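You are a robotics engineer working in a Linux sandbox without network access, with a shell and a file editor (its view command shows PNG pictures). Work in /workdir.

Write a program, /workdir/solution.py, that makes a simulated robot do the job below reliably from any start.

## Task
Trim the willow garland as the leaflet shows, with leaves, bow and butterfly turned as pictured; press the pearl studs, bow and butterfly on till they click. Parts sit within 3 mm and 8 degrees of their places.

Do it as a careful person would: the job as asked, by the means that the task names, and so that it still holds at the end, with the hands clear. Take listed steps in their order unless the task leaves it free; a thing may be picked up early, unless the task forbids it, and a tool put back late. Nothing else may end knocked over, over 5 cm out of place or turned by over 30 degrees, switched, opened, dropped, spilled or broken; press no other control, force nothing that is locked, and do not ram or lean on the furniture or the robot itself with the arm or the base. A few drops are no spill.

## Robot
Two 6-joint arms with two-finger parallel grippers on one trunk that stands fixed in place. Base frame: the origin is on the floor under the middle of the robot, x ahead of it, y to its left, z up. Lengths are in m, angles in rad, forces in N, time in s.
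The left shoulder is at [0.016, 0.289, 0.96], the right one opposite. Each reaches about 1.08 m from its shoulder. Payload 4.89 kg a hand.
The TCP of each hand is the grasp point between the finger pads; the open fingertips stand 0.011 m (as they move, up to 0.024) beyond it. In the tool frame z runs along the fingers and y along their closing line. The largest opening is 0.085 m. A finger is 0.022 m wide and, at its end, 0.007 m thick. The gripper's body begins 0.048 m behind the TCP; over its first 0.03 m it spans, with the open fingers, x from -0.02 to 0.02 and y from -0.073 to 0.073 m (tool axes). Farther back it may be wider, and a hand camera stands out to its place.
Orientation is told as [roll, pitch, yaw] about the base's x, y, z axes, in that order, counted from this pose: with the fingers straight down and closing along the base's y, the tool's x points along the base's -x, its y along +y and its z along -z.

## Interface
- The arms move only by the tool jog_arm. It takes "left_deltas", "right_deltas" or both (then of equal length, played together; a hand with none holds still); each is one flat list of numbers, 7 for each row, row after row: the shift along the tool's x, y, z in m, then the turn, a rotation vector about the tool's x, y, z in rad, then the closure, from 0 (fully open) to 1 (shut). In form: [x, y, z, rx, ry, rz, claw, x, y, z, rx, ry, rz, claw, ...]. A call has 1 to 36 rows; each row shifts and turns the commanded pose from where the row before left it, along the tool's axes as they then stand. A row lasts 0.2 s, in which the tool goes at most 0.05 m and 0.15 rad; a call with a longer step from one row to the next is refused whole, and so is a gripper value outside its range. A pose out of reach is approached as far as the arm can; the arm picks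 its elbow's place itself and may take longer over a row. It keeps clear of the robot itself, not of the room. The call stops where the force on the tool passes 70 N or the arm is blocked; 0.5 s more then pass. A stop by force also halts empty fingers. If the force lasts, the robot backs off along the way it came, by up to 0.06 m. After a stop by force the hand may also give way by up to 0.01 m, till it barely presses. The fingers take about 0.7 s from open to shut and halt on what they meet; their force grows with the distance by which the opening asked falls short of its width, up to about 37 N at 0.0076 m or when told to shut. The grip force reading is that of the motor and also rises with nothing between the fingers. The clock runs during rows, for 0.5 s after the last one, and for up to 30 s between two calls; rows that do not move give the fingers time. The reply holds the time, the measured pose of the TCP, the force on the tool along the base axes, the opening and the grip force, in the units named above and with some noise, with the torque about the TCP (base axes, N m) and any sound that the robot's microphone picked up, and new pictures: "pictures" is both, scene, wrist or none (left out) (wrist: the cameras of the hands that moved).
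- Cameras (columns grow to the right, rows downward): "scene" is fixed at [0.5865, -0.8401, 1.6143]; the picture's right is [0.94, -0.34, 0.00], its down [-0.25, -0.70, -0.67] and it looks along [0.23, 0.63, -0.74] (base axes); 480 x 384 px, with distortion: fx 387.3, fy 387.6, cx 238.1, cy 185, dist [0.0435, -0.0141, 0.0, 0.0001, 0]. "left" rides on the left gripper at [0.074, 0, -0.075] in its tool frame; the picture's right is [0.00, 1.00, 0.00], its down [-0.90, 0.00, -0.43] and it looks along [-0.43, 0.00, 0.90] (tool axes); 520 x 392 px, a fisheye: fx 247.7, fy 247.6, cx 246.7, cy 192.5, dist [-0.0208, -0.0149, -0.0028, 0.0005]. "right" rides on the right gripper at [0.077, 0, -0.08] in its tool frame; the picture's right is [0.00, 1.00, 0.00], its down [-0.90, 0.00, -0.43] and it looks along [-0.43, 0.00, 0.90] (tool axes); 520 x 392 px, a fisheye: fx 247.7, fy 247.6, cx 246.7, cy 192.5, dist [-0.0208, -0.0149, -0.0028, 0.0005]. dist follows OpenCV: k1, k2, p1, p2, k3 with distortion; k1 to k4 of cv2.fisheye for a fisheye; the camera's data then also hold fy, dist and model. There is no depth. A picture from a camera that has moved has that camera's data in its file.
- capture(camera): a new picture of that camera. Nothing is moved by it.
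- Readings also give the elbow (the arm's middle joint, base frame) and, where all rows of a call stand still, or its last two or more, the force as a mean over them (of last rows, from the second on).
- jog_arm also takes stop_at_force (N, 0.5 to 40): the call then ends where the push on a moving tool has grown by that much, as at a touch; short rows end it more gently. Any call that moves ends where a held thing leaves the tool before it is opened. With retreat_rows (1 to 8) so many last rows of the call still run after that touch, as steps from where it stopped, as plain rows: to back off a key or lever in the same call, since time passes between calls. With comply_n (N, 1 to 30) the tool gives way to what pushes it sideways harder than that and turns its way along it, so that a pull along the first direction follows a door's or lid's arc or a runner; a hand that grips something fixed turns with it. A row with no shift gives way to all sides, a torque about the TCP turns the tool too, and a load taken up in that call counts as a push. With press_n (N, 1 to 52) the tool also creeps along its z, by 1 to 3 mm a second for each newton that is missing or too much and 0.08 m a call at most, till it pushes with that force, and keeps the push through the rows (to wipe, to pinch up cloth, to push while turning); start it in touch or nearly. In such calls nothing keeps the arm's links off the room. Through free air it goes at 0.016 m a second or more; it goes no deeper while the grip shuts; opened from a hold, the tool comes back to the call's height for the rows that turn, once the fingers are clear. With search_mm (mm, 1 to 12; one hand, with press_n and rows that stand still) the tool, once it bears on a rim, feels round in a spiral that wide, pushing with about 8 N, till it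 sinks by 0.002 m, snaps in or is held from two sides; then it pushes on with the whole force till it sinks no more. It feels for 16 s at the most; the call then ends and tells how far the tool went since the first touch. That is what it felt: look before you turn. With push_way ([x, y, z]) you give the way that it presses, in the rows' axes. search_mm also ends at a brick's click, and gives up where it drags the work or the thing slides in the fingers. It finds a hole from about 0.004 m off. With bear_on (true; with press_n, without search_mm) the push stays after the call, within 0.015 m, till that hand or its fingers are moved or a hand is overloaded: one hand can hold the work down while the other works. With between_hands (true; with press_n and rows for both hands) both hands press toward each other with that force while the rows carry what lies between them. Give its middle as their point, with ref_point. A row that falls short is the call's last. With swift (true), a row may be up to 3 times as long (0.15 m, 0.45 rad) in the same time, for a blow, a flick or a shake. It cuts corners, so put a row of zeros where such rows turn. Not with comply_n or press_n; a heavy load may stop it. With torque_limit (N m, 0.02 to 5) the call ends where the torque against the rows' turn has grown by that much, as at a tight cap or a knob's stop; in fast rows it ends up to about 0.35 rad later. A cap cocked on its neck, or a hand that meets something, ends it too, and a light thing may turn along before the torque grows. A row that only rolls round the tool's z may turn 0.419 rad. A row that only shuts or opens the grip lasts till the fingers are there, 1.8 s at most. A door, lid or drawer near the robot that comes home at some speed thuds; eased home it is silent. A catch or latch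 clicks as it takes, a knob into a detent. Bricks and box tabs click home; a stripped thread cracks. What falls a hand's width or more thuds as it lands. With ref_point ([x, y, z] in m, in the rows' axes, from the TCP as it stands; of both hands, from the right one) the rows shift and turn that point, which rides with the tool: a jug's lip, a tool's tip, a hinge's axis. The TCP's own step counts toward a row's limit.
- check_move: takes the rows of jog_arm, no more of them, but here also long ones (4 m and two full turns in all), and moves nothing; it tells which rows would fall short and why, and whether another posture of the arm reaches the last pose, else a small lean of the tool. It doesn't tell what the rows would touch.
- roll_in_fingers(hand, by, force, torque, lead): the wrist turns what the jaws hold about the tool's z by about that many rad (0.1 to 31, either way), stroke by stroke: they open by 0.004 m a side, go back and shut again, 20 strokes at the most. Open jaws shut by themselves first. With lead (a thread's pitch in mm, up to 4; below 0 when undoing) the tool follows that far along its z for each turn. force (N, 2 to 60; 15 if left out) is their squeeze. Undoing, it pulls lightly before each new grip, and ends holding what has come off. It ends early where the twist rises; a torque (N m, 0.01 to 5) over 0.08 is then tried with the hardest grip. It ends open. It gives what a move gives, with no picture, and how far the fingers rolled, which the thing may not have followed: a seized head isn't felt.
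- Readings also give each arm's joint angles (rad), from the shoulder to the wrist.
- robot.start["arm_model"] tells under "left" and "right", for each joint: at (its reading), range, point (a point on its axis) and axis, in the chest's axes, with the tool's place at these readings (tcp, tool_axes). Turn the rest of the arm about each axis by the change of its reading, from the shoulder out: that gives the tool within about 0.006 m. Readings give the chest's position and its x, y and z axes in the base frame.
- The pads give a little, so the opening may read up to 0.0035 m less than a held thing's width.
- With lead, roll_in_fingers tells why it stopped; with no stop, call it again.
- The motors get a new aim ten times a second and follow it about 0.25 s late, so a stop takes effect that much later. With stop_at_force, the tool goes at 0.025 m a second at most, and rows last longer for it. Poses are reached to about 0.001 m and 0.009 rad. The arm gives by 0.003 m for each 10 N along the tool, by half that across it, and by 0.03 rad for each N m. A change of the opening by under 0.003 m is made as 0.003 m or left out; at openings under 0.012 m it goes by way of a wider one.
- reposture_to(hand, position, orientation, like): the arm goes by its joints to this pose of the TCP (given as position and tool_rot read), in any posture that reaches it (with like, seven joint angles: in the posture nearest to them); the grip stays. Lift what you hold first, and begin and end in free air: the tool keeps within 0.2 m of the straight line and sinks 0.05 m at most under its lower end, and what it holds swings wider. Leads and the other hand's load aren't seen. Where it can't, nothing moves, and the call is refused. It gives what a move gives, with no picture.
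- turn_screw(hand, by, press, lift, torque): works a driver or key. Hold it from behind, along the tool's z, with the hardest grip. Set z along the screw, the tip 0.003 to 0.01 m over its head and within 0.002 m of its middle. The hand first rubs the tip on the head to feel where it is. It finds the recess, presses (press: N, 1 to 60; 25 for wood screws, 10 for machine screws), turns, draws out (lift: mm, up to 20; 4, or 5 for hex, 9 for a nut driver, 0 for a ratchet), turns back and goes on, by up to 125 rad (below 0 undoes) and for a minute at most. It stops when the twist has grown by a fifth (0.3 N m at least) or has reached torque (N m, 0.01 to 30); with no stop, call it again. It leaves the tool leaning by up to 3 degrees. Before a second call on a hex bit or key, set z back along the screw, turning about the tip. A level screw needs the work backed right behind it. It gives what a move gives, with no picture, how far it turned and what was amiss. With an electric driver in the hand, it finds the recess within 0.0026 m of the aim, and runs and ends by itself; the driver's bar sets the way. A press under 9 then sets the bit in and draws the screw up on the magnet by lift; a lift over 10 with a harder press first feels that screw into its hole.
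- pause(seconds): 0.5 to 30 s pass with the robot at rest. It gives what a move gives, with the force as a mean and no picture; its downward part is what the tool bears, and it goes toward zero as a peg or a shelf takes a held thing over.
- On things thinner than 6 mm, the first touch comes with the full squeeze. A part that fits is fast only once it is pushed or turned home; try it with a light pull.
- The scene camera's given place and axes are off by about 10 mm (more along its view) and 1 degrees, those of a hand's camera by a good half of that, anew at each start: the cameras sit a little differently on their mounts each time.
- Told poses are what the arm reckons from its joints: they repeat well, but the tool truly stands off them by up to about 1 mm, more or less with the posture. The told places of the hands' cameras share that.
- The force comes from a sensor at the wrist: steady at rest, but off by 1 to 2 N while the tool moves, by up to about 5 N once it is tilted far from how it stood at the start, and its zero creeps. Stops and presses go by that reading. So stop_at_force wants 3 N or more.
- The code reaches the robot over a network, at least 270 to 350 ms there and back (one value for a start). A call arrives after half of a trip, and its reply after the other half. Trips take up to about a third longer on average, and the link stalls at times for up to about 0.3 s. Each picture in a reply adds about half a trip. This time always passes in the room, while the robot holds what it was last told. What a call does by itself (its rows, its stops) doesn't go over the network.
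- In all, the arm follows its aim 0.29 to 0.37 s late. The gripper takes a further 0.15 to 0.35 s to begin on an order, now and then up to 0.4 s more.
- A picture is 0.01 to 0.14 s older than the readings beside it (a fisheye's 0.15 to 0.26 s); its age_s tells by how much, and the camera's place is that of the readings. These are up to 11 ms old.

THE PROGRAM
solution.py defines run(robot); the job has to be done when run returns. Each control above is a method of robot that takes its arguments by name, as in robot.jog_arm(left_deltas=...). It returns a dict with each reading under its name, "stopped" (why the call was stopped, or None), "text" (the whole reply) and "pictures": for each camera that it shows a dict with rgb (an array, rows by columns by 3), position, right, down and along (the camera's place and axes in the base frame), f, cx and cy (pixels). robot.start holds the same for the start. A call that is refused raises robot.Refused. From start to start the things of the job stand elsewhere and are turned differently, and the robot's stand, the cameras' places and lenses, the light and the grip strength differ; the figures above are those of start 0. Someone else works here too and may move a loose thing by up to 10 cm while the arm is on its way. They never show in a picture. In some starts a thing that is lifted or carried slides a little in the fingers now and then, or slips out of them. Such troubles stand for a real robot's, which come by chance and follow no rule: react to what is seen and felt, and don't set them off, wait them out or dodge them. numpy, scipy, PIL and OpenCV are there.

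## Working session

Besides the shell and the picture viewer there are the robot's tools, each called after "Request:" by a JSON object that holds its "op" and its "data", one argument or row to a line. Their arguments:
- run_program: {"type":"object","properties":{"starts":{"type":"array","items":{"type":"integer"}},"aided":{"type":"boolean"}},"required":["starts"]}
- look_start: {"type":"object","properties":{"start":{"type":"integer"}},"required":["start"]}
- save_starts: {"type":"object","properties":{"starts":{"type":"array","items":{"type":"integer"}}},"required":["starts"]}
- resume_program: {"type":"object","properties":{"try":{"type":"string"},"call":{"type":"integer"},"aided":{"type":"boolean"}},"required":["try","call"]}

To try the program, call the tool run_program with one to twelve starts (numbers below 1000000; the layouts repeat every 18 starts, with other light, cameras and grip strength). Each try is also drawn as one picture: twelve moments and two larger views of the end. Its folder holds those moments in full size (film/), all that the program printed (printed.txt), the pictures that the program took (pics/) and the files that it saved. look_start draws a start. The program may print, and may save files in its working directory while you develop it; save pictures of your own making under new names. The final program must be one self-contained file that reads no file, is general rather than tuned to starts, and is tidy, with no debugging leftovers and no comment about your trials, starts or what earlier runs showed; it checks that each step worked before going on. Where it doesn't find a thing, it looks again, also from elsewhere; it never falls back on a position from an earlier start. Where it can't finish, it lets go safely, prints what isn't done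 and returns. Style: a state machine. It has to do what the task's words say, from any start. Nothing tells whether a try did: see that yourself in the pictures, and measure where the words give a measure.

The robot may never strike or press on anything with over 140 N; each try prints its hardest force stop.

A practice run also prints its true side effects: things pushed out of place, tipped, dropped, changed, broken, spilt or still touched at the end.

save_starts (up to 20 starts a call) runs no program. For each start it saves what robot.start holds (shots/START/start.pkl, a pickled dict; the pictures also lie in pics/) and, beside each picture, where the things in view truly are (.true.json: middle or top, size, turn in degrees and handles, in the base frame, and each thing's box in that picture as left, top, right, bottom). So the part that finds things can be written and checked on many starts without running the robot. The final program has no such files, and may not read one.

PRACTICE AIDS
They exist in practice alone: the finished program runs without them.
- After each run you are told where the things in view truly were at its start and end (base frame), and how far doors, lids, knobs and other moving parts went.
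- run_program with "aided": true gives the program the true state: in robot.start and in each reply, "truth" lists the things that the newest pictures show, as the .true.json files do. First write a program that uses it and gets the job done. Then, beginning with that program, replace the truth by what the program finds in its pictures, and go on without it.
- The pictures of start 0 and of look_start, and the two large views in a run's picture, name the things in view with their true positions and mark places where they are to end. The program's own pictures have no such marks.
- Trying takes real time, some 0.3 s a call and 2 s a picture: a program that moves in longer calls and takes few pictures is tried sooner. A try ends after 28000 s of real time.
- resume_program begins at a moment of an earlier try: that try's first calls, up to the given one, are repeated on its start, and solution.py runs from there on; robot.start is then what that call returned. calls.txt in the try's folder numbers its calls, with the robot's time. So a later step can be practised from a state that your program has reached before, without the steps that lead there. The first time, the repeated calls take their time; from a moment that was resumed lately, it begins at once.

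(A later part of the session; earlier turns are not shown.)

```bash
cd /workdir; cat src/g_job.py
```

```text
# ---------------------------------------------------------------- the job

# Camera places (x, y) from which the ring is sought.
RING_LOOKOUTS = ((0.72, 0.08), (0.64, 0.0), (0.78, 0.2), (0.6, 0.25), (0.8, -0.05), (0.5, 0.1))
# Views of the whole ring: yaw, tilt, distance, and angle off the camera's axis.
CALIBRATION_VIEWS = ((0, 0.3, 0.23, 0), (1.3, 0.3, 0.23, 0), (2.3, -0.2, 0.21, -0.1), (0, -0.15, 0.21, -0.05),
                     (-2.3, -0.2, 0.21, -0.1), (-1.3, 0.2, 0.22, -0.05))
INSPECTION_VIEWS = ((0, 0.3, 0.24, 0), (0, 0.05, 0.24, -0.2))
# Rounds of camera places from which parts are sought: ahead of the ring, beside it, over the table, and tilt.
SURVEYS = ([(-0.15, y, 0.29, 0.0) for y in (0.04, 0.24, 0.44)] + [(0.0, y, 0.29, 0.15) for y in (0.44, 0.24, 0.04)],
           [(-0.19, y, 0.24, 0.1) for y in (-0.02, 0.12, 0.26, 0.4, 0.54)]
           + [(-0.05, y, 0.24, 0.0) for y in (0.54, 0.4, 0.26, 0.12, -0.02)]
           + [(0.07, y, 0.27, 0.2) for y in (0.05, 0.2, 0.35, 0.5)])
# Camera places from which one part is sought: ahead of where it was, beside it, and over the table.
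SEARCH_VIEWS = ((-0.06, -0.08, 0.25), (-0.13, 0.0, 0.26), (-0.06, 0.08, 0.25), (0.0, 0.0, 0.24))
NEEDED = collections.Counter(kind for parts in STEPS for kind in parts.values())
SHOULDER = 0.0213              # where the pegs get thicker, over their discs
EMPTY = 2 * MM                 # the opening under which shut fingers have nothing in them
ALLOWED_TURN = 8               # degrees by which a part may be off in the end
STEERING_PLAY = 0.085          # the angle by which a leaf lags behind pads that do not squeeze it
MOST_SETBACKS = 12             # in a row, with no part put on
MOST_TASKS = 90                # in the whole job


class Job:
    """The state machine: each state is a method that does one thing and returns the next state."""

    def __init__(self, robot):
        self.refusal = robot.Refused
        self.arms = [Arm(robot, "right"), Arm(robot, "left")]
        self.arm = self.arms[1]
        self.garland, self.parts = Garland(), []
        self.planner = Planner(self.arms, self.garland, self.parts)
        self.seat_heights = {}
        self.rest_height = max(arm.tool.p[2] for arm in self.arms)
        self.task = self.held = self.width = self.trouble = None
        self.setbacks = self.surveys = self.tasks = 0
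        self.thumbed, self.turned = set(), {}

    def step(self, state):
        """Runs a state, and deals with a halted or refused move, or a fit that breaks down, in it."""
        try:
            return state()
        except (Halted, self.refusal, ValueError, cv2.error) as reason:
            if state in (self.give_up, self.finish):
                return self.report
            if self.held and (not self.holding() or self.threaded()):
                return self.lost
            return self.setback(f"the step was broken off ({reason})", self.back_off, 4)

    def run(self):
        state = self.find_ring
        while state:
            state = self.step(state)

    # ------------------------------------------------------------ helpers

    @property
    def travel_height(self):
        return self.garland.table + TRAVEL_HEIGHT if self.garland.pose else self.rest_height

    def go(self, pose):
        self.arm.move(*self.arm.route(pose, self.travel_height))

    def look_from(self, pose):
        return self.arm.look(*self.arm.route(pose, self.travel_height))

    def look_round(self, ways):
        """Takes views of the whole ring, from a little farther off after each setback."""
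        arm, middle = self.arm, self.garland.pose.p
        arm.asked, bearing = FULLY_OPEN, arm.posture(Pose(middle, attitude(0)))[0]
        return [self.look_from(arm.aimed_at(middle, bearing + yaw, tilt, distance + 0.01 * self.setbacks, aside))
                for yaw, tilt, distance, aside in ways]

    def rise(self):
        self.arm.move(self.arm.aim.at_height(max(self.travel_height, self.arm.aim.p[2])))

    def park(self):
        self.go(Pose(np.r_[PARKING * [1, self.arm.side], self.rest_height], attitude(0)))

    def use(self, arm):
        """Makes an arm the working one, with the other out of its way."""
        if arm is not self.arm:
            self.park()
            self.arm = arm
        if arm in self.seat_heights:
            self.garland.pose = self.garland.pose.at_height(self.seat_heights[arm])

    def setback(self, trouble, state, weight=1):
        """Notes what went wrong and goes on with a state, unless that has happened too often."""
        print("Setback:", trouble)
        self.trouble = trouble
        self.setbacks += weight
        return state if self.setbacks <= MOST_SETBACKS else self.give_up

    def wanted(self):
        """The first unfinished step, and the parts that it still wants by seat."""
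        for step, parts in enumerate(STEPS):
            wanted = {seat: kind for seat, kind in parts.items() if kind not in self.garland.stacks[seat]}
            if wanted:
                return step, wanted
        return None, {}

    def missing(self):
        """How many parts of each kind are neither on the ring nor known on the table."""
        known = itertools.chain(*self.garland.stacks, (part.sort for part in self.parts))
        return NEEDED - collections.Counter(known)

    def enlist(self, found):
        """Adds to the known parts, keeping of each kind the likeliest, as many as are needed."""
        fresh = [part for part in found if not any(part.matches(known, 12 * MM) for known in self.parts)]
        ranked = sorted(self.parts + fresh, key=lambda part: -part.likeness)
        self.parts.clear()
        for part in ranked:
            if self.missing()[part.sort]:
                self.parts.append(part)
        self.planner.table_points += [part.pose.p for part in fresh if part.likeness > 0.8 and not part.views]

    def goal(self):
        """Where the task's part is to be."""
        task = self.task
        if task.seat is None:
            return task.place
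        return self.garland.place_for(task.part.kind, task.seat) @ Pose.flat([0, 0, 0], math.radians(task.spin))

    def askew(self, part, seat, slack=None):
        """Whether a part on a seat is turned by more than some degrees; less is asked after repeated setbacks."""
        error = wrap(math.degrees(part.pose.yaw - seat_on(self.garland.pose, seat).yaw), part.kind.period or 360)
        return part.kind.pointed and abs(error) > (slack or (5 if self.setbacks < 4 else ALLOWED_TURN - 1))

    def take_on(self, task):
        self.task = task
        self.use(task.arm)
        self.arm.clicked = False

    def on_peg(self, height):
        """A height over the disc of the task's seat, counted from the goal instead."""
        return self.garland.pose.p[2] + height - self.goal().p[2]

    def peg_tip(self):
        return self.on_peg(seat_model(self.task.seat, ()).height)

    def threaded(self):
        """Whether the held part may be on its peg, so that raising it would lift the ring."""
        return (self.task.seat is not None and self.height() < self.peg_tip()
                and length(((self.arm.tool @ self.held).p - self.goal().p)[:2]) < 10 * MM)

    def tool_for(self, above):
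        """The tool's pose that has the held part so far above its goal."""
        return self.goal().shifted(UP * above) @ self.held.inverse()

    def height(self):
        """How far the held part is above its goal."""
        return (self.arm.tool @ self.held).p[2] - self.goal().p[2]

    def holding(self):
        return abs(self.arm.opening - self.width) < 2.5 * MM

    def let_go(self):
        self.arm.grip(self.task.hold.width * MM + 9 * MM)
        self.held = None

    def measure_held(self, view):
        """Measures the part in the fingers, then hides it in the view; tells whether it was seen."""
        kind, tool = self.task.part.kind, self.arm.tool
        part = in_hand(view, kind, tool, tool @ self.held)
        if part.likeness > 0.5:
            self.held = tool.inverse() @ part.pose
        view.hide([(tool @ self.held).place(kind.model.hull)], 4)
        return part.likeness > 0.5

    # ------------------------------------------------------------ states: looking

    def find_ring(self):
        for arm in self.arms:
            self.use(arm)
            for x, y in RING_LOOKOUTS:
                view = self.look_from(arm.camera_at([x, y * arm.side, self.rest_height + 0.04]))
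                self.garland.pose = self.garland.discover(view)
                if self.garland.pose:
                    return self.calibrate
        self.trouble = "the ring was not found"
        return self.give_up

    def calibrate(self):
        """Finds how the working arm's camera truly sits, from views all round the ring."""
        arm, views = self.arm, self.look_round(CALIBRATION_VIEWS)
        found = calibrated(self.garland, views)
        if found is None:
            self.garland.pose = next(filter(None, map(self.garland.discover, views[::-1])), self.garland.pose)
            return self.setback("the views of the ring disagree", self.calibrate)
        arm.mount, self.garland.pose = found
        self.garland.home, self.seat_heights[arm] = self.garland.pose.p, self.garland.pose.p[2]
        self.planner.table_points += [seat_on(self.garland.pose, seat).p for seat in range(8)]
        self.enlist(standing(self.scan(SURVEYS[0]), KINDS, self.garland))
        waiting = [other for other in self.arms if other not in self.seat_heights]
        if waiting:
            self.use(waiting[0])
        return self.calibrate if waiting else self.choose

    def scan(self, places):
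        """Takes views of the working arm's side of the table."""
        arm, ring = self.arm, self.garland.pose
        arm.asked = FULLY_OPEN
        views = [self.look_from(arm.camera_at(ring.place([x, y * arm.side, z - SEAT_HEIGHT]), ring.yaw, tilt))
                 for x, y, z, tilt in places]
        self.planner.table_views += views
        return views

    def seek_out(self, views, kind):
        """Enlists the missing parts of a kind that some views show, however they lie."""
        found = sought(views, kind, self.garland, self.parts, self.missing()[kind])
        self.enlist(found)
        return found

    def survey(self):
        """Looks the whole table over again for what is missing; once work has begun, that may have fallen."""
        self.surveys += 1
        for arm in sorted(self.arms, key=lambda arm: arm is not self.arm):
            if self.missing():
                self.use(arm)
                views = self.scan(SURVEYS[self.surveys % len(SURVEYS)])
                for kind in self.missing() if self.task else ():
                    self.seek_out(views, kind)
                self.enlist(standing(views, self.missing(), self.garland))
        return self.choose

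    def search_near(self):
        """Looks for the task's part round where it was last known."""
        arm, part = self.arm, self.task.part
        if part in self.parts:
            self.parts.remove(part)
        arm.asked = FULLY_OPEN
        middle = np.r_[part.pose.p[:2], self.garland.table]
        bearing = arm.posture(Pose(middle, attitude(0)))[0]
        views = [self.look_from(arm.camera_at(middle + turn(UP * bearing) @ offset, bearing, 0.1))
                 for offset in SEARCH_VIEWS]
        self.planner.table_views += views
        seats = {view: len(self.garland.in_sight(view, self.garland.pose)) for view in views}
        best = max(views, key=seats.get)
        ring_lost = not self.garland.follow(best) and seats[best] > 3
        for found in self.seek_out(views, part.sort):
            found.shifted = part.shifted and not found.views
        if ring_lost:
            return self.setback("the ring is not where it was", self.refind_ring)
        return self.survey if self.missing()[part.sort] else self.choose

    def choose(self):
        step, wanted = self.wanted()
        if not wanted:
            return self.inspect
        if self.missing() and not self.surveys:
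            return self.survey
        self.tasks += 1
        if self.tasks > MOST_TASKS:
            self.trouble = "the job is not getting on"
            return self.give_up
        fetch = self.planner.fetching()
        if fetch:
            self.garland.home = self.garland.pose.p + fetch.shift
        task = fetch or self.planner.next_task(step, wanted, self.arm)
        if task is None:
            self.parts[:] = [part for part in self.parts if part.sort not in wanted.values()]
            names = " or ".join(dict.fromkeys(kind.name for kind in wanted.values()))
            return self.setback(f"no {names} was found within reach", self.survey, 4)
        self.take_on(task)
        if isinstance(task, Slide):
            return self.slide_ring
        if task.seat is not None and self.garland.bears(task.part, task.seat):
            return self.judge if task.part.views else self.verify
        return self.approach

    # ------------------------------------------------------------ states: taking a part

    def approach(self):
        """Goes over the part and measures it."""
        task, part = self.task, self.task.part
        self.arm.asked = min(task.hold.width * MM + SPARE_OPENING, FULLY_OPEN)
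        view = self.look_from((part.pose @ task.grasp).at_height(self.travel_height))
        if part.views:
            found = measured([view], part.kind, part.pose)
            found = found if found.likeness > 0.45 else None
        else:
            found = recognised(view, part.kind, part.pose, 15 * MM, part.kind.like_enough - 0.05)
        if found is None:
            return self.setback(f"the {part.kind.name} is not where it was", self.search_near)
        moved = length(part.pose.twist_to(found.pose) * [1, 1, 1, 0, 0, 0.03]) > 7 * MM
        part.pose = found.pose
        return self.setback(f"the {part.kind.name} has moved", self.choose) if moved else self.descend

    def descend(self):
        """Brings the open fingers down round the part, and checks that it stands between them."""
        arm, part = self.arm, self.task.part
        above, pose = arm.view, part.pose @ self.task.grasp
        before = pose.shifted(0.024 * part.pose.R[:, 2])
        arm.move(arm.within_reach(before.at_height(max(before.p[2], arm.aim.p[2] - 0.02))), before)
        if arm.feel(pose, 4 * MM, 5.0) or arm.tool.p[2] - pose.p[2] < 2.5 * MM:
            found = measured([above, arm.look()], part.kind, part.pose)
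            if (found.likeness > 0.3 or not part.kind.shows_in_shade) and found.matches(part, 3 * MM):
                part.pose = found.pose
                return self.close
        return self.missed("did not come down round")

    def missed(self, how):
        self.planner.misses.append(self.task.part.pose @ self.task.grasp)
        self.rise()
        return self.setback(f"the fingers {how} the {self.task.part.kind.name}", self.search_near, 2)

    def close(self):
        arm, task = self.arm, self.task
        pose = task.part.pose @ task.grasp
        if length((pose.p - arm.tool.p)[:2]) > 1.5 * MM or pose.p[2] < arm.tool.p[2] - 1.2 * MM:
            arm.move(pose.shifted(UP * 3 * MM), pose, step=3 * MM)
        arm.grip(0.0)
        self.width = task.hold.width * MM
        if not self.holding():
            arm.grip(task.hold.width * MM + SPARE_OPENING)
            return self.missed("did not close on")
        held = arm.tool.inverse() @ task.part.pose
        self.held = Pose(held.p * [1, 0, 1], held.R)
        return self.set_down if task.seat is None else self.carry

    def slide_ring(self):
        """Takes hold of the willow and slides the ring: into reach, or off a part that lies too close to it."""
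        arm, task, garland = self.arm, self.task, self.garland
        arm.asked = opening = WILLOW_HOLD.width * MM + SPARE_OPENING
        garland.follow(self.look_from((garland.pose @ task.grasp).at_height(self.travel_height)))
        pose = garland.pose @ task.grasp
        arm.move(pose.shifted(UP * 0.04))
        if arm.feel(pose, 4 * MM, 5.0):
            try:
                arm.grip(0.0)
                if arm.opening > WILLOW_RADIUS:
                    arm.feel(pose.shifted(task.shift), 4 * MM, 20.0)
            finally:
                arm.grip(opening)
            garland.pose = garland.pose.shifted((arm.tool.p - pose.p) * [1, 1, 0])
        else:
            self.planner.misses.append(pose)
        self.rise()
        return self.setback("the ring had to be slid aside", self.search_near)

    def lost(self):
        """The part has left the pads: it has fallen, or it is caught somewhere in the hand."""
        part, threaded, caught = self.task.part, self.threaded(), self.arm.opening > EMPTY
        if caught and not threaded:
            self.held, self.width = self.task.grasp.inverse(), self.arm.opening
            return self.setback(f"the {part.kind.name} has shifted off the pads", self.put_back)
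        part.pose, self.held = self.arm.tool @ self.held, None
        if caught:
            self.let_go()
        self.rise()
        return self.setback(f"the {part.kind.name} slipped out", self.verify if threaded else self.search_near)

    def back_off(self):
        """Withdraws the arm from where it was halted."""
        if self.task:
            self.planner.misses.append(self.tool_for(0.0) if self.held else self.task.part.pose @ self.task.grasp)
        self.park()
        if len(self.seat_heights) < len(self.arms):
            return self.find_ring
        return self.put_back if self.held else self.choose

    def put_back(self):
        """Takes the held part back to where it was."""
        self.task.seat, self.task.place = None, self.task.part.pose
        if not self.arm.reaches(self.tool_for(0.03)):
            self.held = self.task.grasp.inverse()
        return self.set_down

    def set_down(self):
        """Puts the held part in its place on the table."""
        part = self.task.part
        self.go(self.tool_for(15 * MM))
        if self.holding():
            self.arm.feel(self.tool_for(-1.5 * MM))
        if not self.holding():
            return self.lost
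        part.pose, part.shifted = self.goal(), True
        self.let_go()
        self.rise()
        if part.views:
            return self.setback(f"the {part.kind.name} had to be set straight", self.search_near)
        return self.search_near if self.setbacks else self.choose

    # ------------------------------------------------------------ states: putting it on

    def lookout(self):
        """The pose near the seat from which the camera sees the ring best, past the held part."""
        arm, above = self.arm, self.tool_for(0.0).at_height(self.travel_height)
        frame = turn(UP * (self.goal().yaw + math.radians(self.task.yaw)))
        body = self.held.place(self.task.part.kind.model.hull)

        def worth(pose):
            seats = self.garland.in_sight(arm.outlook(pose, [body]), self.garland.pose)
            return min(len(seats), 5) + 1.5 * (self.task.seat in seats) - 15 * length(pose.p - above.p)

        poses = [above.shifted(frame @ [ahead, aside, 0]) for ahead in (0, 0.03, 0.06, -0.04, -0.08)
                 for aside in (0, 0.04, -0.04)]
        inside = [pose for pose in poses if length((pose.p - self.garland.pose.p)[:2]) < RING_RADIUS + 0.04]
        return max(filter(arm.reaches, inside), key=worth, default=above)

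    def carry(self):
        """Brings the part over the ring and measures both."""
        view = self.look_from(self.lookout())
        if not self.holding():
            return self.lost
        seen = self.measure_held(view)
        if not self.garland.follow(view, self.task.seat):
            return self.setback("the ring is not where it was", self.refind_ring)
        slide = self.task.grasp @ self.held
        if seen and slide.lean < 0.2 and length(slide.p) < 8 * MM:
            if slide.lean < 0.09 and not self.arm.reaches(self.tool_for(0.03)):
                self.held = self.task.grasp.inverse() @ Pose.flat(slide.p, slide.yaw)
            if self.arm.reaches(self.tool_for(0.03)):
                return self.thread
            self.planner.misses.append(self.goal() @ self.task.grasp)
        return self.setback(f"the {self.task.part.kind.name} sits badly in the fingers", self.put_back)

    def refind_ring(self):
        """Looks for the ring from farther off; its home goes with it, since someone else has moved it."""
        arm, garland, ring = self.arm, self.garland, self.garland.pose
        for yaw, aside in itertools.product((0.0, 0.8, -0.8), (-0.4, -0.1)):
            view = self.look_from(arm.aimed_at(ring.p, ring.yaw + yaw, 0.0, 0.28 + 0.005 * self.setbacks, aside))
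            if self.held:
                view.hide([(arm.tool @ self.held).place(self.task.part.kind.model.hull)], 4)
            garland.pose = (garland.discover(view) or ring).at_height(ring.p[2])
            if garland.follow(view):
                break
        garland.home = garland.home + garland.pose.p - ring.p
        return self.carry if self.held else self.choose

    def thread(self):
        """Lowers the part over its peg, feeling for the hole where it bears on the peg's tip or shoulder."""
        arm, kind, tip = self.arm, self.task.part.kind, self.peg_tip()
        past = (tip if kind.snaps else self.on_peg(SHOULDER)) - 3 * MM
        self.go(self.tool_for(tip + 12 * MM))
        if self.holding():
            arm.settle(self.tool_for(tip + 4 * MM))
            arm.feel(self.tool_for(3.5 * MM if kind.snaps else -0.5 * MM))
        pushes = 0
        while self.holding() and self.height() > past and pushes < 5:
            arm.press(8, **{"search_mm": 4} if pushes % 2 else {})
            pushes += 1
        if not self.holding():
            return self.lost
        if self.height() > tip - 2 * MM:
            self.rise()
            return self.setback(f"the {kind.name} did not go over its peg", self.carry)
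        return self.straighten if kind.pointed and (kind.snaps or pushes > 1) else self.seat

    def straighten(self):
        """Turns the part on its peg while it is still loose, since it may have rolled in the fingers."""
        arm = self.arm
        for _ in range(3):
            self.measure_held(arm.look())
            part = arm.tool @ self.held
            error = wrap(self.goal().yaw - part.yaw)
            if abs(error) < 0.035 or arm.clicked:
                break
            straight = Pose(part.p, turn(UP * error) @ part.R) @ self.held.inverse()
            arm.move(straight.shifted(UP * 2.5 * MM), straight, step=2.5 * MM)
        return self.seat

    def seat(self):
        """Presses the part till it clicks, if it is one that does, and lets go."""
        arm, kind = self.arm, self.task.part.kind
        for force in (5, 16, 25, 32) if kind.snaps else ():
            if self.holding() and not arm.clicked:
                arm.press(force)
        self.task.part.pose, self.task.part.views = self.goal(), None
        self.let_go()
        return self.thumb if kind.snaps and not arm.clicked else self.verify

    def thumb(self):
        """Presses on the part's top with the shut fingertips; hard only on one that is there to be snapped on."""
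        arm, task, kind = self.arm, self.task, self.task.part.kind
        top = self.goal().shifted(UP * kind.model.height) @ grasp(SHUT_TIPS, task.yaw, task.tilt)
        self.rise()
        arm.grip(0.0)
        self.go(top.shifted(UP * (self.peg_tip() + 5 * MM)))
        arm.press(5)
        if arm.tool.p[2] > top.p[2] - 2 * MM:
            self.thumbed.add((task.seat, kind))
            for force in (25, 40) if kind.snaps else ():
                if not arm.clicked:
                    arm.press(force)
        self.rise()
        arm.grip(task.hold.width * MM + SPARE_OPENING)
        return self.verify

    def verify(self):
        """Checks from above that the part is on its seat."""
        arm, task, part = self.arm, self.task, self.task.part
        view = self.look_from((self.goal() @ task.grasp).at_height(self.travel_height))
        self.garland.follow(view, without=task.seat)
        part.pose = self.goal()
        found = recognised(view, part.kind, part.pose, 4 * MM, 0.5)
        if found and found.matches(part, 3 * MM):
            part.pose = found.pose
        elif not arm.clicked:
            return self.setback(f"the {part.kind.name} was not seen on its seat", self.search_near)
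        return self.judge

    def judge(self):
        """Decides what a part that is on its peg still needs; one that has clicked can no longer be turned."""
        task, kind = self.task, self.task.part.kind
        if self.askew(task.part, task.seat) and not self.arm.clicked:
            return self.setback(f"the {kind.name} is turned wrongly", self.align)
        high = task.part.pose.p[2] > self.goal().p[2] + 3 * MM
        if (high or kind.snaps) and not self.arm.clicked and (task.seat, kind) not in self.thumbed:
            return self.setback(f"the {kind.name} is not home", self.thumb)
        self.turned[task.seat, kind] = self.askew(task.part, task.seat, ALLOWED_TURN)
        self.garland.stacks[task.seat] += (kind,)
        self.parts.remove(task.part)
        self.setbacks = 0
        return self.choose

    def align(self):
        """Turns the part on its peg; a leaf's tip would slip out of a squeeze, so that is only steered."""
        arm, task, part = self.arm, self.task, self.task.part
        pose, twist = part.pose @ task.grasp, part.pose.twist_to(self.goal()) * [0, 0, 0, 1, 1, 1]
        twist[5] += 0.0 if task.hold.firm else math.copysign(STEERING_PLAY, twist[5])
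        arm.asked = task.hold.width * MM + SPARE_OPENING
        self.go(pose.shifted(UP * 0.024))
        if arm.feel(pose, 4 * MM, 5.0) or arm.tool.p[2] - pose.p[2] < 2.5 * MM:
            try:
                arm.grip(0.0 if task.hold.firm else task.hold.width * MM)
                if arm.opening > EMPTY:
                    arm.move(*[part.pose.moved(twist * k / 6) @ task.grasp for k in range(1, 7)], torque_limit=0.3)
            finally:
                self.let_go()
        self.rise()
        return self.inspect if part.kind in self.garland.stacks[task.seat] else self.verify

    def inspect(self):
        """Checks on the finished garland that no leaf pair has been turned since it was put on."""
        views = self.look_round(INSPECTION_VIEWS)
        if not any([self.garland.follow(view) for view in views]):
            return self.setback("the ring is not where it was", self.refind_ring, 2)
        leaves = {seat: covered(views, LEAF, seat, self.garland) for seat in STEPS[step_of(LEAF)]}
        leaves = {seat: leaf for seat, leaf in leaves.items() if leaf.likeness > 0.6}
        self.turned.update({(seat, LEAF): self.askew(leaf, seat, ALLOWED_TURN) for seat, leaf in leaves.items()})
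        task = cheapest(self.planner.adjusting(leaf, seat) for seat, leaf in leaves.items() if self.askew(leaf, seat))
        if task is None or length(self.garland.pose.p - self.garland.home) > FARTHEST_SLIDE:
            return self.finish
        self.take_on(task)
        return self.setback(f"the leaf pair on seat {task.seat} has been turned", self.align, 2)

    # ------------------------------------------------------------ states: ending

    def give_up(self):
        """Lets go of what is held: on its peg if it is there, or else on the table."""
        print("Giving up:", self.trouble)
        if self.held and not self.threaded():
            self.put_back()
            self.go(self.tool_for(15 * MM))
            self.arm.feel(self.tool_for(-1.5 * MM))
        if self.held:
            self.let_go()
        return self.finish

    def finish(self):
        self.park()
        return self.report

    def report(self):
        undone = [f"{kind.name} on seat {seat}" for seat, kind in self.garland.lacking()]
        undone += [f"turning the {kind.name} on seat {seat} straight"
                   for (seat, kind), turned in self.turned.items() if turned]
        print("Not done: " + ", ".join(undone) if undone else "The garland is trimmed.")


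def run(robot):
    Job(robot).run()
```

```bash
cd /workdir; cat src/f_plan.py
```

```text
# ---------------------------------------------------------------- planning

TRAVEL_HEIGHT = 0.118          # of the TCP over the table
TALLEST = 0.085                # more than anything of the kit stands over the table
SPARE_OPENING = 12 * MM
AWKWARD = 1.5                  # the cost of a task at which its part is first moved to a better spot
FITTING_TILTS = (0, 8, -8, 14, -14, 20, -20)
MOVING_TILTS = (0, 8, -8, 14, -14, 20, -20, 28, -28, -36, -44)
RIGHTING_TILTS = (14, 20, 28)
FARTHEST_SLIDE = 0.04          # of the ring from its place


@functools.lru_cache(5000)
def grasp(hold, yaw, tilt):
    """The tool's pose in the frame of a part that it holds; yaw and tilt are in degrees."""
    yaw, tilt = math.radians(yaw), math.radians(tilt)
    R, way = attitude(yaw, tilt), math.copysign(MM, tilt)
    overlap = min(11 * math.cos(tilt), hold.contact + 2 / max(math.tan(abs(tilt)), 1e-3))
    lowest_corner = MM * np.array([hold.offset, 0, hold.height]) - way * overlap * heading(yaw)
    return Pose(lowest_corner - way * 11 * R[:, 0] - finger_reach(hold.width * MM) * R[:, 2], R)


def clearance(things, clouds):
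    """For each cloud of points, how far it can come straight down past some things (pose, model)."""
    least, low, high = np.full(len(clouds), np.inf), clouds.min(axis=(0, 1)), clouds.max(axis=(0, 1))
    for pose, model in things:
        if length((np.clip(pose.p, low, high) - pose.p)[:2]) < model.radius + 0.01:
            x, y, z = np.moveaxis(pose.local(clouds) / MM, -1, 0).astype(np.float32)
            for layer in model.layers:
                least = np.minimum(least, MM * np.maximum(layer.gap(x, y), z - layer.high).min(axis=1))
    return least


def toppled(kind, spot, spin, yaw):
    """The pose of a fallen part that a hand at some yaw to it has tipped over on to its edge at a spot."""
    R = turn(UP * math.radians(spin)) @ turn(math.radians(kind.topple) * heading(math.radians(yaw + 90)))
    return Pose(spot - UP * min((layer.corners @ R[2]).min() for layer in kind.model.layers), R)


@dataclass
class Task:
    """One arm takes one part to a seat, or else to a place on the table."""
    cost: float
    arm: Arm
    part: Part
    hold: Hold
    yaw: int                   # of the hand against the part
    tilt: int
    spin: int = 0              # of the part against its seat
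    seat: int = None
    place: Pose = None

    @property
    def grasp(self):
        return grasp(self.hold, self.yaw, self.tilt)


@dataclass
class Slide:
    """One arm takes hold of the willow and slides the ring, for the sake of a part."""
    cost: float
    arm: Arm
    part: Part
    grasp: Pose                # in the ring's frame
    shift: np.ndarray


def cheapest(tasks):
    return min(filter(None, tasks), key=lambda task: task.cost, default=None)


class Planner:
    """Chooses how to take parts and where to put them down in between."""

    def __init__(self, arms, garland, parts):
        self.arms, self.garland, self.parts = arms, garland, parts
        self.table_points, self.table_views = [], []
        self.misses = []       # poses of the hand at which a grasp has failed

    def strains(self, arm, place, hold, tilt, things, yaws=None, willow=True):
        """How awkward the hand is at each yaw at which it can hold a part in that place."""
        table, poses, costs = self.garland.table, {}, {}
        for yaw in yaws or hold.yaws:
            pose = place @ grasp(hold, yaw, tilt)
            cost = arm.strain(pose.at_height(table + TRAVEL_HEIGHT))
            if cost < math.inf:
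                missed = sum(length(pose.twist_to(miss) / [1, 1, 1, 50, 50, 50]) < 0.01 for miss in self.misses)
                poses[yaw], costs[yaw] = pose, cost + 0.7 * missed
        if not costs:
            return {}
        hand = hand_points(hold.width * MM + SPARE_OPENING, hold.width * MM)
        clouds = np.array([pose.place(hand) for pose in poses.values()], np.float32)
        clouds = clouds[:, clouds[..., 2].min(axis=0) < table + TALLEST]
        if not clouds.size:
            return costs
        gaps = np.where(clouds[..., 2].min(axis=1) > table - MM, clearance(things, clouds), 0.0)
        if willow:
            over = clouds[..., 2] - self.garland.pose.p[2]
            gaps = np.minimum(gaps, np.maximum(self.garland.distance(clouds), over).min(axis=1))
        return {yaw: costs[yaw] + 100 * max(0.0, 10 * MM - gap) for yaw, gap in zip(costs, gaps) if gap > MM}

    def around(self, part, stacks):
        others = [(other.pose, other.kind.model) for other in self.parts if other is not part]
        return others + list(self.garland.things(stacks))

    def lies_open(self, pose, kind, stacks):
        """Whether nothing on the ring overhangs a part that lies there."""
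        return clearance(self.garland.things(stacks), pose.place(kind.model.footprint)[None])[0] > 2 * MM

    def fitting(self, arm, part, seat, stacks, pose=None):
        """The best way for an arm to put a part, from its own or another pose, straight on a seat."""
        if part.views and not pose:
            return None
        pose, kind = pose or part.pose, part.kind
        if not self.lies_open(pose, kind, stacks):
            return None
        hold, place, best = kind.holds[0], self.garland.place_for(kind, seat), None
        for tilt in FITTING_TILTS:
            if abs(tilt) > hold.steepest or best and best.cost < 0.08 * abs(tilt):
                break
            picks = self.strains(arm, pose, hold, tilt, self.around(part, stacks))
            puts = picks and self.strains(arm, place, hold, tilt, self.garland.things(stacks, seat), willow=False)
            best = cheapest([best] + [Task(picks[a] + puts[b], arm, part, hold, a, tilt, b - a, seat)
                                      for a in picks for b in puts if (b - a) % (kind.period or 1) == 0])
        return best

    def adjusting(self, part, seat):
        """The best way to take hold of a part that is on its peg already, and to turn it as it should be."""
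        garland, kind, period = self.garland, part.kind, part.kind.period or 360
        place, cover = garland.place_for(kind, seat), garland.over(kind, seat)
        spin = period * round(math.degrees(part.pose.yaw - place.yaw) / period)
        things, tasks = [*garland.things(garland.stacks, seat), *cover], []
        holds = LEAF_TIP_HOLDS if cover else kind.holds[:1]
        for arm, hold, tilt in itertools.product(self.arms, holds, FITTING_TILTS):
            picks, puts = (self.strains(arm, pose, hold, tilt, things, willow=False)
                           for pose in (part.pose, place @ Pose.flat([0, 0, 0], math.radians(spin))))
            tasks += [Task(picks[yaw] + puts[yaw], arm, part, hold, yaw, tilt, spin, seat)
                      for yaw in picks if yaw in puts and abs(tilt) <= hold.steepest]
        return cheapest(tasks)

    def liftable(self, part, pose, holds, tilts):
        """The ways to take a part up from a pose, best first."""
        things = self.around(part, self.garland.stacks)
        return sorted((Task(cost + (not hold.firm), arm, part, hold, yaw, tilt)
                       for arm in self.arms for hold in holds for tilt in tilts if abs(tilt) <= hold.steepest
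                       for yaw, cost in self.strains(arm, pose, hold, tilt, things).items()),
                      key=lambda task: task.cost)

    def overturnable(self, part, pose):
        """The ways to take a fallen part from a pose so that the hand can then turn it over, best first."""
        tilts = [tilt for tilt in RIGHTING_TILTS if part.kind.topple - tilt <= 80]
        return self.liftable(part, pose, part.kind.holds[:1], tilts)

    def righting(self, part):
        """A way to take a fallen part up and turn it over on a free spot."""
        things = self.around(part, self.garland.stacks)
        spots = list(itertools.islice(itertools.chain(self.free_spots(part, 0.02), self.free_spots(part)), 20))
        for pick, lift in itertools.product(self.overturnable(part, part.pose)[:4], (0.0, 0.012, 0.024)):
            tasks = []
            for spot, spin in itertools.product(spots, range(0, 360, 15)):
                place = toppled(part.kind, spot + UP * lift, spin, pick.yaw)
                for cost in self.strains(pick.arm, place, pick.hold, pick.tilt, things, [pick.yaw]).values():
                    tasks.append(dataclasses.replace(pick, cost=cost, place=place))
            if tasks:
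                return cheapest(tasks)
        return None

    def gets_trapped(self, part):
        """Whether the parts that go on the ring before it will keep the hand from a part."""
        if self.garland.distance(part.pose.p) > 0.1:
            return False
        stacks = stacks_after(step_of(part.kind))
        things, hold = self.around(part, stacks), part.kind.holds[0]
        costs = [cost for arm in self.arms for tilt in FITTING_TILTS if abs(tilt) <= hold.steepest
                 for cost in self.strains(arm, part.pose, hold, tilt, things).values()]
        return not self.lies_open(part.pose, part.kind, stacks) or min(costs, default=AWKWARD) >= AWKWARD

    def is_bare(self, spot, radius):
        """Whether two of the views of the table showed nothing but even ground round a spot."""
        points = spot + np.array([share * radius * heading(k * math.pi / 12)
                                  for share in (0.2, 0.4, 0.6, 0.8, 1.0) for k in range(24)])
        spreads = []
        for view in self.table_views:
            if view.shows(points).all():
                u, v = np.round(view.project(points)).astype(int).T
                spreads.append(np.ptp(np.log(view.rgb[v, u] + 40), axis=0).max())
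        return len(spreads) > 1 and sorted(spreads)[1] < 0.3

    def free_spots(self, part, spare=0.0):
        """Bare places on the table between the things seen on it, best first."""
        ring, radius = self.garland.pose, part.kind.model.radius + spare
        hull = cv2.convexHull(np.array([point[:2] for point in self.table_points], np.float32))
        others, spots = [other for other in self.parts if other is not part], []
        for x, y in itertools.product(np.arange(-10, 11) * 0.02, np.arange(-20, 21) * 0.02):
            spot = ring.place([x, y, -SEAT_HEIGHT])
            gaps = [length(spot - other.pose.p) - other.kind.model.radius for other in others]
            room = min([*gaps, self.garland.distance(spot) - 0.025]) - radius
            if room > 0.012 and cv2.pointPolygonTest(hull, spot[:2].tolist(), True) > 0.5 * radius:
                stretch = min(length((spot - arm.base)[:2]) for arm in self.arms)
                spots.append((length(spot - part.pose.p) + 2 * max(0.0, stretch - 0.84) - 5 * min(room, 0.05), spot))
        spots.sort(key=lambda entry: entry[0])
        return (spot for _, spot in spots if self.is_bare(spot, radius + 8 * MM))

    def moving(self, part, seat=None):
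        """A way to bring a part to a spot from where it can be righted, or go on its seat when its turn comes."""
        def onward(pose):
            if part.kind.upright:
                return cheapest(self.overturnable(part, pose))
            stacks = stacks_after(step_of(part.kind))
            return cheapest(self.fitting(arm, part, seat, stacks, pose) for arm in self.arms)

        things = self.around(part, self.garland.stacks)
        picks = self.liftable(part, part.pose, part.kind.holds, MOVING_TILTS)[:3]
        for spot, pick in itertools.product(itertools.islice(self.free_spots(part), 15), picks):
            puts = self.strains(pick.arm, Pose.flat(spot), pick.hold, pick.tilt, things, range(0, 360, 20))
            tasks = []
            for yaw in sorted(puts, key=puts.get)[:8 if part.kind.upright else 4]:
                place = Pose.flat(spot, math.radians(yaw - pick.yaw))
                then = onward(place)
                if then:
                    tasks.append(dataclasses.replace(pick, cost=0.3 * puts[yaw] + then.cost, place=place))
            if tasks:
                return cheapest(tasks)
        return None

    def sliding(self, part, shift):
        """The best way to take hold of the willow and slide the ring by a shift."""
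        garland, loose, slides = self.garland, self.around(None, stacks=()), []
        for arm, seat, tilt in itertools.product(self.arms, np.arange(16) / 2, (0, 14, -14)):
            place = seat_on(garland.pose, seat)
            picks = self.strains(arm, place, WILLOW_HOLD, tilt, self.around(None, garland.stacks), willow=False)
            puts = self.strains(arm, place.shifted(shift), WILLOW_HOLD, tilt, loose, willow=False)
            slides += [Slide(picks[yaw] + puts[yaw], arm, part,
                             garland.pose.inverse() @ place @ grasp(WILLOW_HOLD, yaw, tilt), shift)
                       for yaw in picks if yaw in puts]
        return cheapest(slides)

    def crowding(self, shift):
        """How far the ring would run into the loose parts, all told, if it were shifted."""
        return sum(max(0.0, -self.garland.room(part, shift)) for part in self.parts)

    def freeing(self, part):
        """A way to slide the ring a little, if that leaves more room for the fingers round a part."""
        garland = self.garland
        shifts = [(garland.home - garland.pose.p) * [1, 1, 0] + share * FARTHEST_SLIDE * heading(k * math.pi / 12)
                  for share in (0.0, 0.5, 1.0) for k in range(24)]
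        shift = max((shift for shift in shifts if length(shift) < 1.3 * FARTHEST_SLIDE),
                    key=lambda shift: garland.room(part, shift) - self.crowding(shift), default=0.0)
        on_ring = part.pose.p[2] > garland.table + 1.5 * WILLOW_RADIUS
        helps = garland.room(part) < min(0.025, garland.room(part, shift) - 0.01)
        return self.sliding(part, shift) if helps and not on_ring else None

    def seats_in_reach(self, shift):
        """Whether the hands could put on all the parts that the ring still lacks, if it were shifted."""
        def in_reach(place, hold):
            return any(self.strains(arm, place, hold, tilt, (), willow=False)
                       for tilt in FITTING_TILTS if abs(tilt) <= hold.steepest for arm in self.arms)

        return all(in_reach(self.garland.place_for(kind, seat).shifted(shift), kind.holds[0])
                   for seat, kind in self.garland.lacking())

    def fetching(self):
        """A way to slide the ring nearer, if it has been moved out of reach."""
        if self.seats_in_reach(0.0) or not self.parts:
            return None
        shifts = [-0.01 * count * heading(k * math.pi / 8) for count in range(2, 11) for k in range(-3, 4)]
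        shifts.sort(key=lambda shift: length(shift) + 5 * (self.crowding(shift / 2) + self.crowding(shift)))
        shift = next((shift for shift in shifts if self.seats_in_reach(shift + 0.01 * heading(0))), None)
        return None if shift is None else self.sliding(self.parts[0], shift)

    def pairs(self, wanted):
        """The seats of a step, each with the part that suits it, taken from right to left."""
        for kind in dict.fromkeys(wanted.values()):
            seats = [seat for seat in wanted if wanted[seat] is kind]
            parts = [part for part in self.parts if part.kind is kind]
            costs = [[length(part.pose.p - seat_on(self.garland.pose, seat).p) ** 2 for part in parts]
                     for seat in seats]
            for row, column in zip(*linear_sum_assignment(costs)):
                yield seats[row], parts[column]

    def next_task(self, step, wanted, busy):
        """What to do next for a step that still wants some seats filled; the busy arm is favoured."""
        for part, seat in itertools.product(self.parts, wanted):
            if part.kind is wanted[seat] and self.garland.bears(part, seat):
                return self.adjusting(part, seat)
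        for part in self.parts:
            task = part.kind.upright and (self.righting(part)
                                          or not self.overturnable(part, part.pose) and self.moving(part))
            if task:
                return task
        waiting = [pair for later in STEPS[step + 1:] for pair in self.pairs(later)]
        for seat, part in waiting:
            task = not part.shifted and self.gets_trapped(part) and self.moving(part, seat)
            if task:
                return task
        pairs = sorted(self.pairs(wanted), key=lambda pair: -busy.side * pair[1].pose.p[1])
        for seat, part in pairs:
            task = cheapest(self.fitting(arm, part, seat, self.garland.stacks) for arm in self.arms)
            if task is None or task.cost > AWKWARD and not part.shifted:
                task = self.moving(part, seat) or task
            if task:
                return task
        for seat, neighbour in waiting:
            in_the_way = any(length(neighbour.pose.p - part.pose.p) < 0.1 for _, part in pairs)
            task = in_the_way and not neighbour.shifted and self.moving(neighbour, seat)
            if task:
                return task
        return next(filter(None, (self.freeing(part) for part in self.parts if part.sort in wanted.values())), None)
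```

```bash
cd /workdir; cat src/d_arm.py; cat dev/scen4.py; cat dev/scen5.py
```

```text
# ---------------------------------------------------------------- the arms

FULLY_OPEN = 0.085
WRIST_TO_TCP, WRIST_AHEAD, WRIST_ASIDE = 0.242, 0.1, 0.134
LONGEST_STRETCH, WIDEST_ROLL = 0.81, 2.88
PARKING = np.array([0.44, 0.46])       # of the left hand; the right one's is opposite
STEEP = 0.55                           # the hand's lean from which on it is only taken up over the goal


class Halted(Exception):
    """A move through free air was stopped, or fell short."""


def finger_reach(opening):
    """How far the fingertips stand beyond the TCP."""
    return MM * float(np.interp(opening / MM, [0, 20, 40, 60, 85], [23.8, 24, 22.6, 18.7, 10.9]))


def hand_blocks(opening):
    """The pads, their backs, the linkages and the body, each as eight corners in the tool frame."""
    gap, tip = opening / 2 / MM, finger_reach(opening) / MM
    wide = 45 + gap / 1.5
    ends = (((11, gap, gap + 7, tip), (11, gap, gap + 7, tip - 37.5)),
            ((7.5, gap + 7, gap + 14, tip - 6), (7.5, gap + 7, gap + 14, tip - 37.5)),
            ((13.5, gap, min(gap + 40, wide), tip - 37), (20, 5, wide, -48)),
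            ((20, 0, wide, -48), (35, 0, wide, -78)))
    return [MM * np.array([[x, side * y, z] for half, inner, outer, z in block
                           for x in (-half, half) for y in (inner, outer)])
            for block in ends for side in (1, -1)]


CAMERA_BLOCK = MM * np.array([[x, y, z] for z in (-60, -110) for x in (35, 100) for y in (-25, 25)])
WRIST_BLOCK = MM * np.array([[x, y, z] for z, half in ((-90, 38), (-280, 62))
                             for x in (-half, half) for y in (-half, half)])


@functools.cache
def hand_points(opening, width):
    """Points spread through the hand, its camera, the wrist, and the pads once shut to a width; in the tool frame."""
    z, x, y = (np.linspace([1, 0], [0, 1], count) for count in (4, 5, 6))
    weights = np.einsum("ai,bj,ck->abcijk", z, x, y).reshape(-1, 8)
    blocks = (*hand_blocks(opening), *hand_blocks(width)[:2], CAMERA_BLOCK, WRIST_BLOCK)
    return np.concatenate([weights @ block for block in blocks])


def attitude(yaw, tilt=0.0):
    """Tool axes: at yaw 0 the camera is on the robot's side; tilt swings the fingertips away from it."""
    return turn(UP * yaw) @ turn([0.0, -tilt, 0.0]) @ FINGERS_DOWN


def slant(pose):
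    """How far the fingers lean from straight down."""
    return math.acos(min(1.0, -pose.R[2, 2]))


def unslanted(pose):
    """The pose, or the fingers straight down in its place if it is steep."""
    return Pose(pose.p, attitude(math.atan2(-pose.R[0, 1], pose.R[1, 1]))) if slant(pose) > STEEP else pose


class Arm:
    """One arm with its hand camera; aim is the pose that it was last told to take."""

    def __init__(self, robot, name):
        self.robot, self.name = robot, name
        self.side = 1 if name == "left" else -1
        self.base = np.add(robot.start["chest position"], robot.start["arm_model"][name]["point"][0])
        self.offset = np.zeros(3)
        self.clicked = False
        self.note(robot.start)
        self.aim = self.tool
        self.asked = FULLY_OPEN
        picture = robot.start["pictures"][name]
        self.lens = Lens(picture)
        self.view = View(picture, self.lens)
        self.bracket = self.tool.inverse() @ self.view.told
        self.mount, self.gains = Pose.flat([0, 0, 0]), None

    def note(self, reply):
        angles = reply[self.name + "_tool_rot"]
        self.tool = Pose(reply[self.name + "_position"] + self.offset,
                         Rotation.from_euler("xyz", angles).as_matrix() @ FINGERS_DOWN)
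        self.opening = reply[self.name + "_gripper_width"]
        self.clicked |= bool(re.search(r"heard:.*(snap|click)", reply.get("text", "")))
        self.reply = reply

    def posture(self, pose):
        """At a pose: the heading of the arm's plane, the wrist's roll against it, and the forearm's end in it."""
        wrist = pose.p - WRIST_TO_TCP * pose.R[:, 2] - self.base
        bearing = math.atan2(wrist[1], wrist[0]) + self.side * math.asin(min(1.0, WRIST_ASIDE / length(wrist[:2])))
        across = heading(bearing + math.pi / 2)
        ahead = unit(np.cross(pose.R[:, 2], across))
        roll = math.atan2(-ahead @ pose.R[:, 1], -ahead @ pose.R[:, 0])
        joint = wrist - WRIST_AHEAD * ahead
        return bearing, roll, joint - across * (across @ joint)

    def strain(self, pose):
        """How awkward a pose is; infinite if it is out of reach, near the parked arm or has the forearm low."""
        bearing, roll, joint = self.posture(pose)
        stretch, sideways = length(joint), abs(pose.R[:, 2] @ heading(bearing + math.pi / 2))
        other_hand = PARKING * [1, -self.side]
        room = min(length((pose.p - back * pose.R[:, 2])[:2] - other_hand) for back in (0, WRIST_TO_TCP))
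        if (abs(roll) > WIDEST_ROLL or stretch > LONGEST_STRETCH or sideways > 0.85
                or room < 0.3 or -self.side * bearing > 0.75 or (self.base + joint - pose.p)[2] < 0.1):
            return math.inf
        return 2.3 * slant(pose) + 0.1 * roll ** 2 + 20 * max(0.0, stretch - 0.79)

    def reaches(self, pose):
        return self.strain(pose) < math.inf

    def within_reach(self, pose):
        """The pose, drawn towards the arm's base as far as needed."""
        inward = unit((self.base - pose.p) * [1, 1, 0])
        for _ in range(60):
            if length(self.posture(pose)[2]) < LONGEST_STRETCH:
                break
            pose = pose.shifted(5 * MM * inward)
        return pose

    def route(self, goal, height):
        """Poses that lead up to a safe height, across and down to the goal, within the wrist's range."""
        first, last = (pose.at_height(max(pose.p[2], height)) for pose in (self.aim, goal))
        start, end = unslanted(first), unslanted(last)
        swing = sum(self.posture(end)[:2]) - sum(self.posture(start)[:2])
        rest = Pose(start.p, turn(UP * swing) @ start.R).twist_to(end)
        count = max(1, math.ceil(max(length(rest[:3]) / 0.045, (abs(swing) + length(rest[3:])) / 0.135)))
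        across = [Pose(start.p, turn(UP * swing * share) @ start.R).moved(rest * share)
                  for share in np.arange(count + 1) / count]
        if length(first.twist_to(last) * [1, 1, 1, 0.1, 0.1, 0.1]) < 0.02:
            across = []
        return [self.within_reach(pose) for pose in (first, *across, last)] + [goal]

    def rows(self, goals, step):
        rows, here = [], self.aim
        for goal in goals:
            twist = here.twist_to(goal)
            count = math.ceil(max(length(twist[:3]) / step, length(twist[3:]) / 0.14) - 1e-6)
            for _ in range(count):
                there = here.moved(twist / count)
                change = here.inverse() @ there
                rows.append([*change.p, *turn_vector(change.R)])
                here = there
        return rows

    def play(self, rows, **options):
        """Runs rows and tells whether nothing stopped them; only a pressing or feeling hand may be stopped."""
        claw = 1.0 - self.asked / FULLY_OPEN
        flat = [float(number) for row in rows for number in (*row, claw)]
        self.note(self.robot.jog_arm(**{self.name + "_deltas": flat}, **options))
        for row in rows:
            self.aim = self.aim @ Pose(np.array(row[:3]), turn(row[3:]))
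        stopped, short = self.reply["stopped"], length(self.aim.p - self.tool.p)
        pressing, feeling = "press_n" in options, "stop_at_force" in options or "torque_limit" in options
        if stopped or pressing or short > 3 * MM:
            self.aim = self.tool
        if not pressing and (not feeling if stopped else short > 15 * MM):
            raise Halted(stopped or "the pose is out of reach")
        return not stopped

    def move(self, *goals, step=0.047, still=0, **options):
        """Goes through the goals, then stands still for some rows; tells whether nothing stopped it."""
        rows = self.rows(goals, step)
        rows += [[0.0] * 6] * (still if rows else max(still, 1))
        while len(rows) > 36:
            self.play(rows[:30])
            rows = rows[30:]
        return self.play(rows, **options)

    def settle(self, goal):
        """Comes down to the goal from just above it, making up for what the arm stood off its aim."""
        self.aim = Pose(self.tool.p, self.aim.R)
        return self.move(goal, step=3 * MM, still=1)

    def feel(self, goal, step=2.5 * MM, force=4.0):
        """Goes straight to the goal, or till it touches something; tells whether the way was free."""
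        start = self.aim
        if self.move(goal, step=max(step, length(goal.p - start.p) / 30), stop_at_force=force):
            return True
        way = unit(goal.p - start.p)
        self.aim = Pose(start.p + way * (way @ (self.tool.p - start.p)), goal.R)
        return False

    def press(self, force, **options):
        """Pushes straight down; a hard push is eased off again."""
        for push in (force, 4) if force > 10 else (force,):
            self.move(still=5, press_n=push, push_way=(-self.aim.R[2]).tolist(), **options)

    def grip(self, opening):
        self.asked = min(max(opening, 0.0), FULLY_OPEN)
        self.move(still=2)

    def look(self, *goals):
        """Goes through the goals and returns the hand camera's view from the last."""
        self.move(*goals, still=3, pictures="wrist")
        picture = self.reply["pictures"].get(self.name) or self.robot.capture(camera=self.name)["pictures"][self.name]
        if self.gains is None:
            self.gains = white_balance(picture["rgb"])
        self.view = View(picture, self.lens, self.mount, self.gains)
        tool = self.view.told @ self.bracket.inverse()
        self.offset = self.offset + tool.p - self.tool.p
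        self.aim = self.tool = tool
        self.view.hide([tool.place(block) for block in hand_blocks(self.opening)], 2)
        return self.view

    def outlook(self, pose, bodies):
        """What the camera would have before it at a pose, with some bodies (tool frame) in the hand."""
        view = copy.copy(self.view)
        view.camera, view.hidden = pose @ self.bracket @ self.mount, ~self.lens.usable
        view.hide([pose.place(body) for body in (*hand_blocks(self.opening), *bodies)], 4)
        return view

    def camera_at(self, point, yaw=0.0, tilt=0.0):
        R = attitude(yaw, tilt)
        return self.within_reach(Pose(point - R @ self.bracket.p, R))

    def aimed_at(self, point, yaw, tilt, distance, aside=0.0):
        """The pose from which the camera sees a point at a distance, aside (rad) from its axis."""
        sight = attitude(yaw, tilt) @ self.bracket.R @ [0.0, math.sin(aside), math.cos(aside)]
        return self.camera_at(point - distance * sight, yaw, tilt)


import random
PLAN = None
def SCENARIO(j, state):
    """The whole job, with some parts let fall on the way; a part that cannot be recovered is written off."""
    global PLAN, RNG, NOW, COUNT
    name = state.__name__
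    if PLAN is None:
        RNG = random.Random(int(abs(j.arms[0].tool.p[0] * 1e5)) + int(j.arms[0].view.rgb.sum()) % 1000)
        PLAN = {RNG.randrange(0, 4), RNG.randrange(4, 6), RNG.randrange(6, 12), RNG.randrange(12, 18)}; NOW = None; COUNT = 0
    done = sum(map(len, j.garland.stacks))
    if name == "choose" and NOW and not j.missing() and not any(p.views or p.sort is NOW and j.garland.room(p) < 0.02 for p in j.parts):
        say("@@ OK", NOW.name); NOW = None
    if name == "survey" and NOW and j.setbacks >= 9: j.trouble = "(cut short) " + j.trouble; name = "give_up"
    if name == "give_up" and NOW:
        say("@@ FAILED", NOW.name, j.trouble)
        if j.held: j.let_go()
        j.parts[:] = [p for p in j.parts if not p.views]
        for k, n in j.missing().items():
            for _ in range(n):
                NEEDED[k] -= 1; st = STEPS[step_of(k)]
                seat = next(s for s in st if st[s] is k and k not in j.garland.stacks[s])
                for later in STEPS[step_of(k):]:
                    q = later.pop(seat, None)
                    if q and later is not st:
                        NEEDED[q] -= 1; spare = [p for p in j.parts if p.kind is q]
        j.setbacks = 0; NOW = None
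        return j.choose
    if name == "carry" and done in PLAN and not NOW:
        PLAN.discard(done); arm = j.arm; NOW = j.task.part.kind
        L = j.lookout(); g = j.garland
        for _ in range(50):
            r = RING_RADIUS + RNG.choice((-1, 1, 1)) * (0.012 + RNG.uniform(0, 0.7) * NOW.model.radius + RNG.uniform(0, 0.012))
            P = Pose(np.r_[(g.pose.p + r * heading(RNG.uniform(0, 6.283)))[:2], L.p[2]], L.R)
            if arm.reaches(P): break
        try: j.go(P)
        except Halted: return j.lost
        rows = [[0.0] * 6]; k = 1
        say("@@ TEST", NOW.name, k, len(rows))
        rows = (rows + [[0.0] * 6] * 3)[:k + 3]
        claw = [1.0] * k + [1 - (arm.opening + 0.012) / FULLY_OPEN] * 3
        arm.note(arm.robot.jog_arm(**{arm.name + "_deltas": [float(x) for r, c in zip(rows, claw) for x in (*r, c)]})); arm.aim = arm.tool
        arm.grip(arm.opening + 0.012); arm.grip(0.0)
        return j.lost
    if name == "inspect" and not COUNT:
        COUNT = 1; g = j.garland
        for view in j.look_round(INSPECTION_VIEWS): g.follow(view)
        for seat in RNG.sample((1, 3, 5, 7), 2):
            if len(g.stacks[seat]) < 3: continue
            leaf = covered([view], LEAF, seat, g); t = j.planner.adjusting(leaf, seat)
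            if not t: say("@@ NOTASK", seat); continue
            t.spin += RNG.choice((-1, 1)) * RNG.randrange(9, 32); say("@@ TURN", seat, t.spin, t.arm.name, t.hold.offset, t.yaw)
            j.take_on(t); j.align()
    return j.step(state)


import random
PLAN = None
def SCENARIO(j, state):
    """The whole job, with leaves turned before the inspection."""
    global PLAN, RNG, COUNT
    name = state.__name__
    if PLAN is None:
        RNG = random.Random(int(abs(j.arms[0].tool.p[0] * 1e5)) + int(j.arms[0].view.rgb.sum()) % 1000)
        PLAN = 1; COUNT = 0
    if name == "finish" and COUNT < 2:
        COUNT += 1; g = j.garland; j.setbacks = 0
        for view in j.look_round(INSPECTION_VIEWS): g.follow(view)
        for seat in RNG.sample((1, 3, 5, 7), 3):
            leaf = covered([view], LEAF, seat, g); t = j.planner.adjusting(leaf, seat)
            if not t: say("@@ NOTASK", seat); continue
            t.spin += RNG.choice((-1, 1)) * RNG.randrange(8, 28); say("@@ TURN", seat, t.spin, t.arm.name, t.hold.offset, t.yaw)
            j.take_on(t); j.align()
        return j.inspect
    return j.step(state)
```

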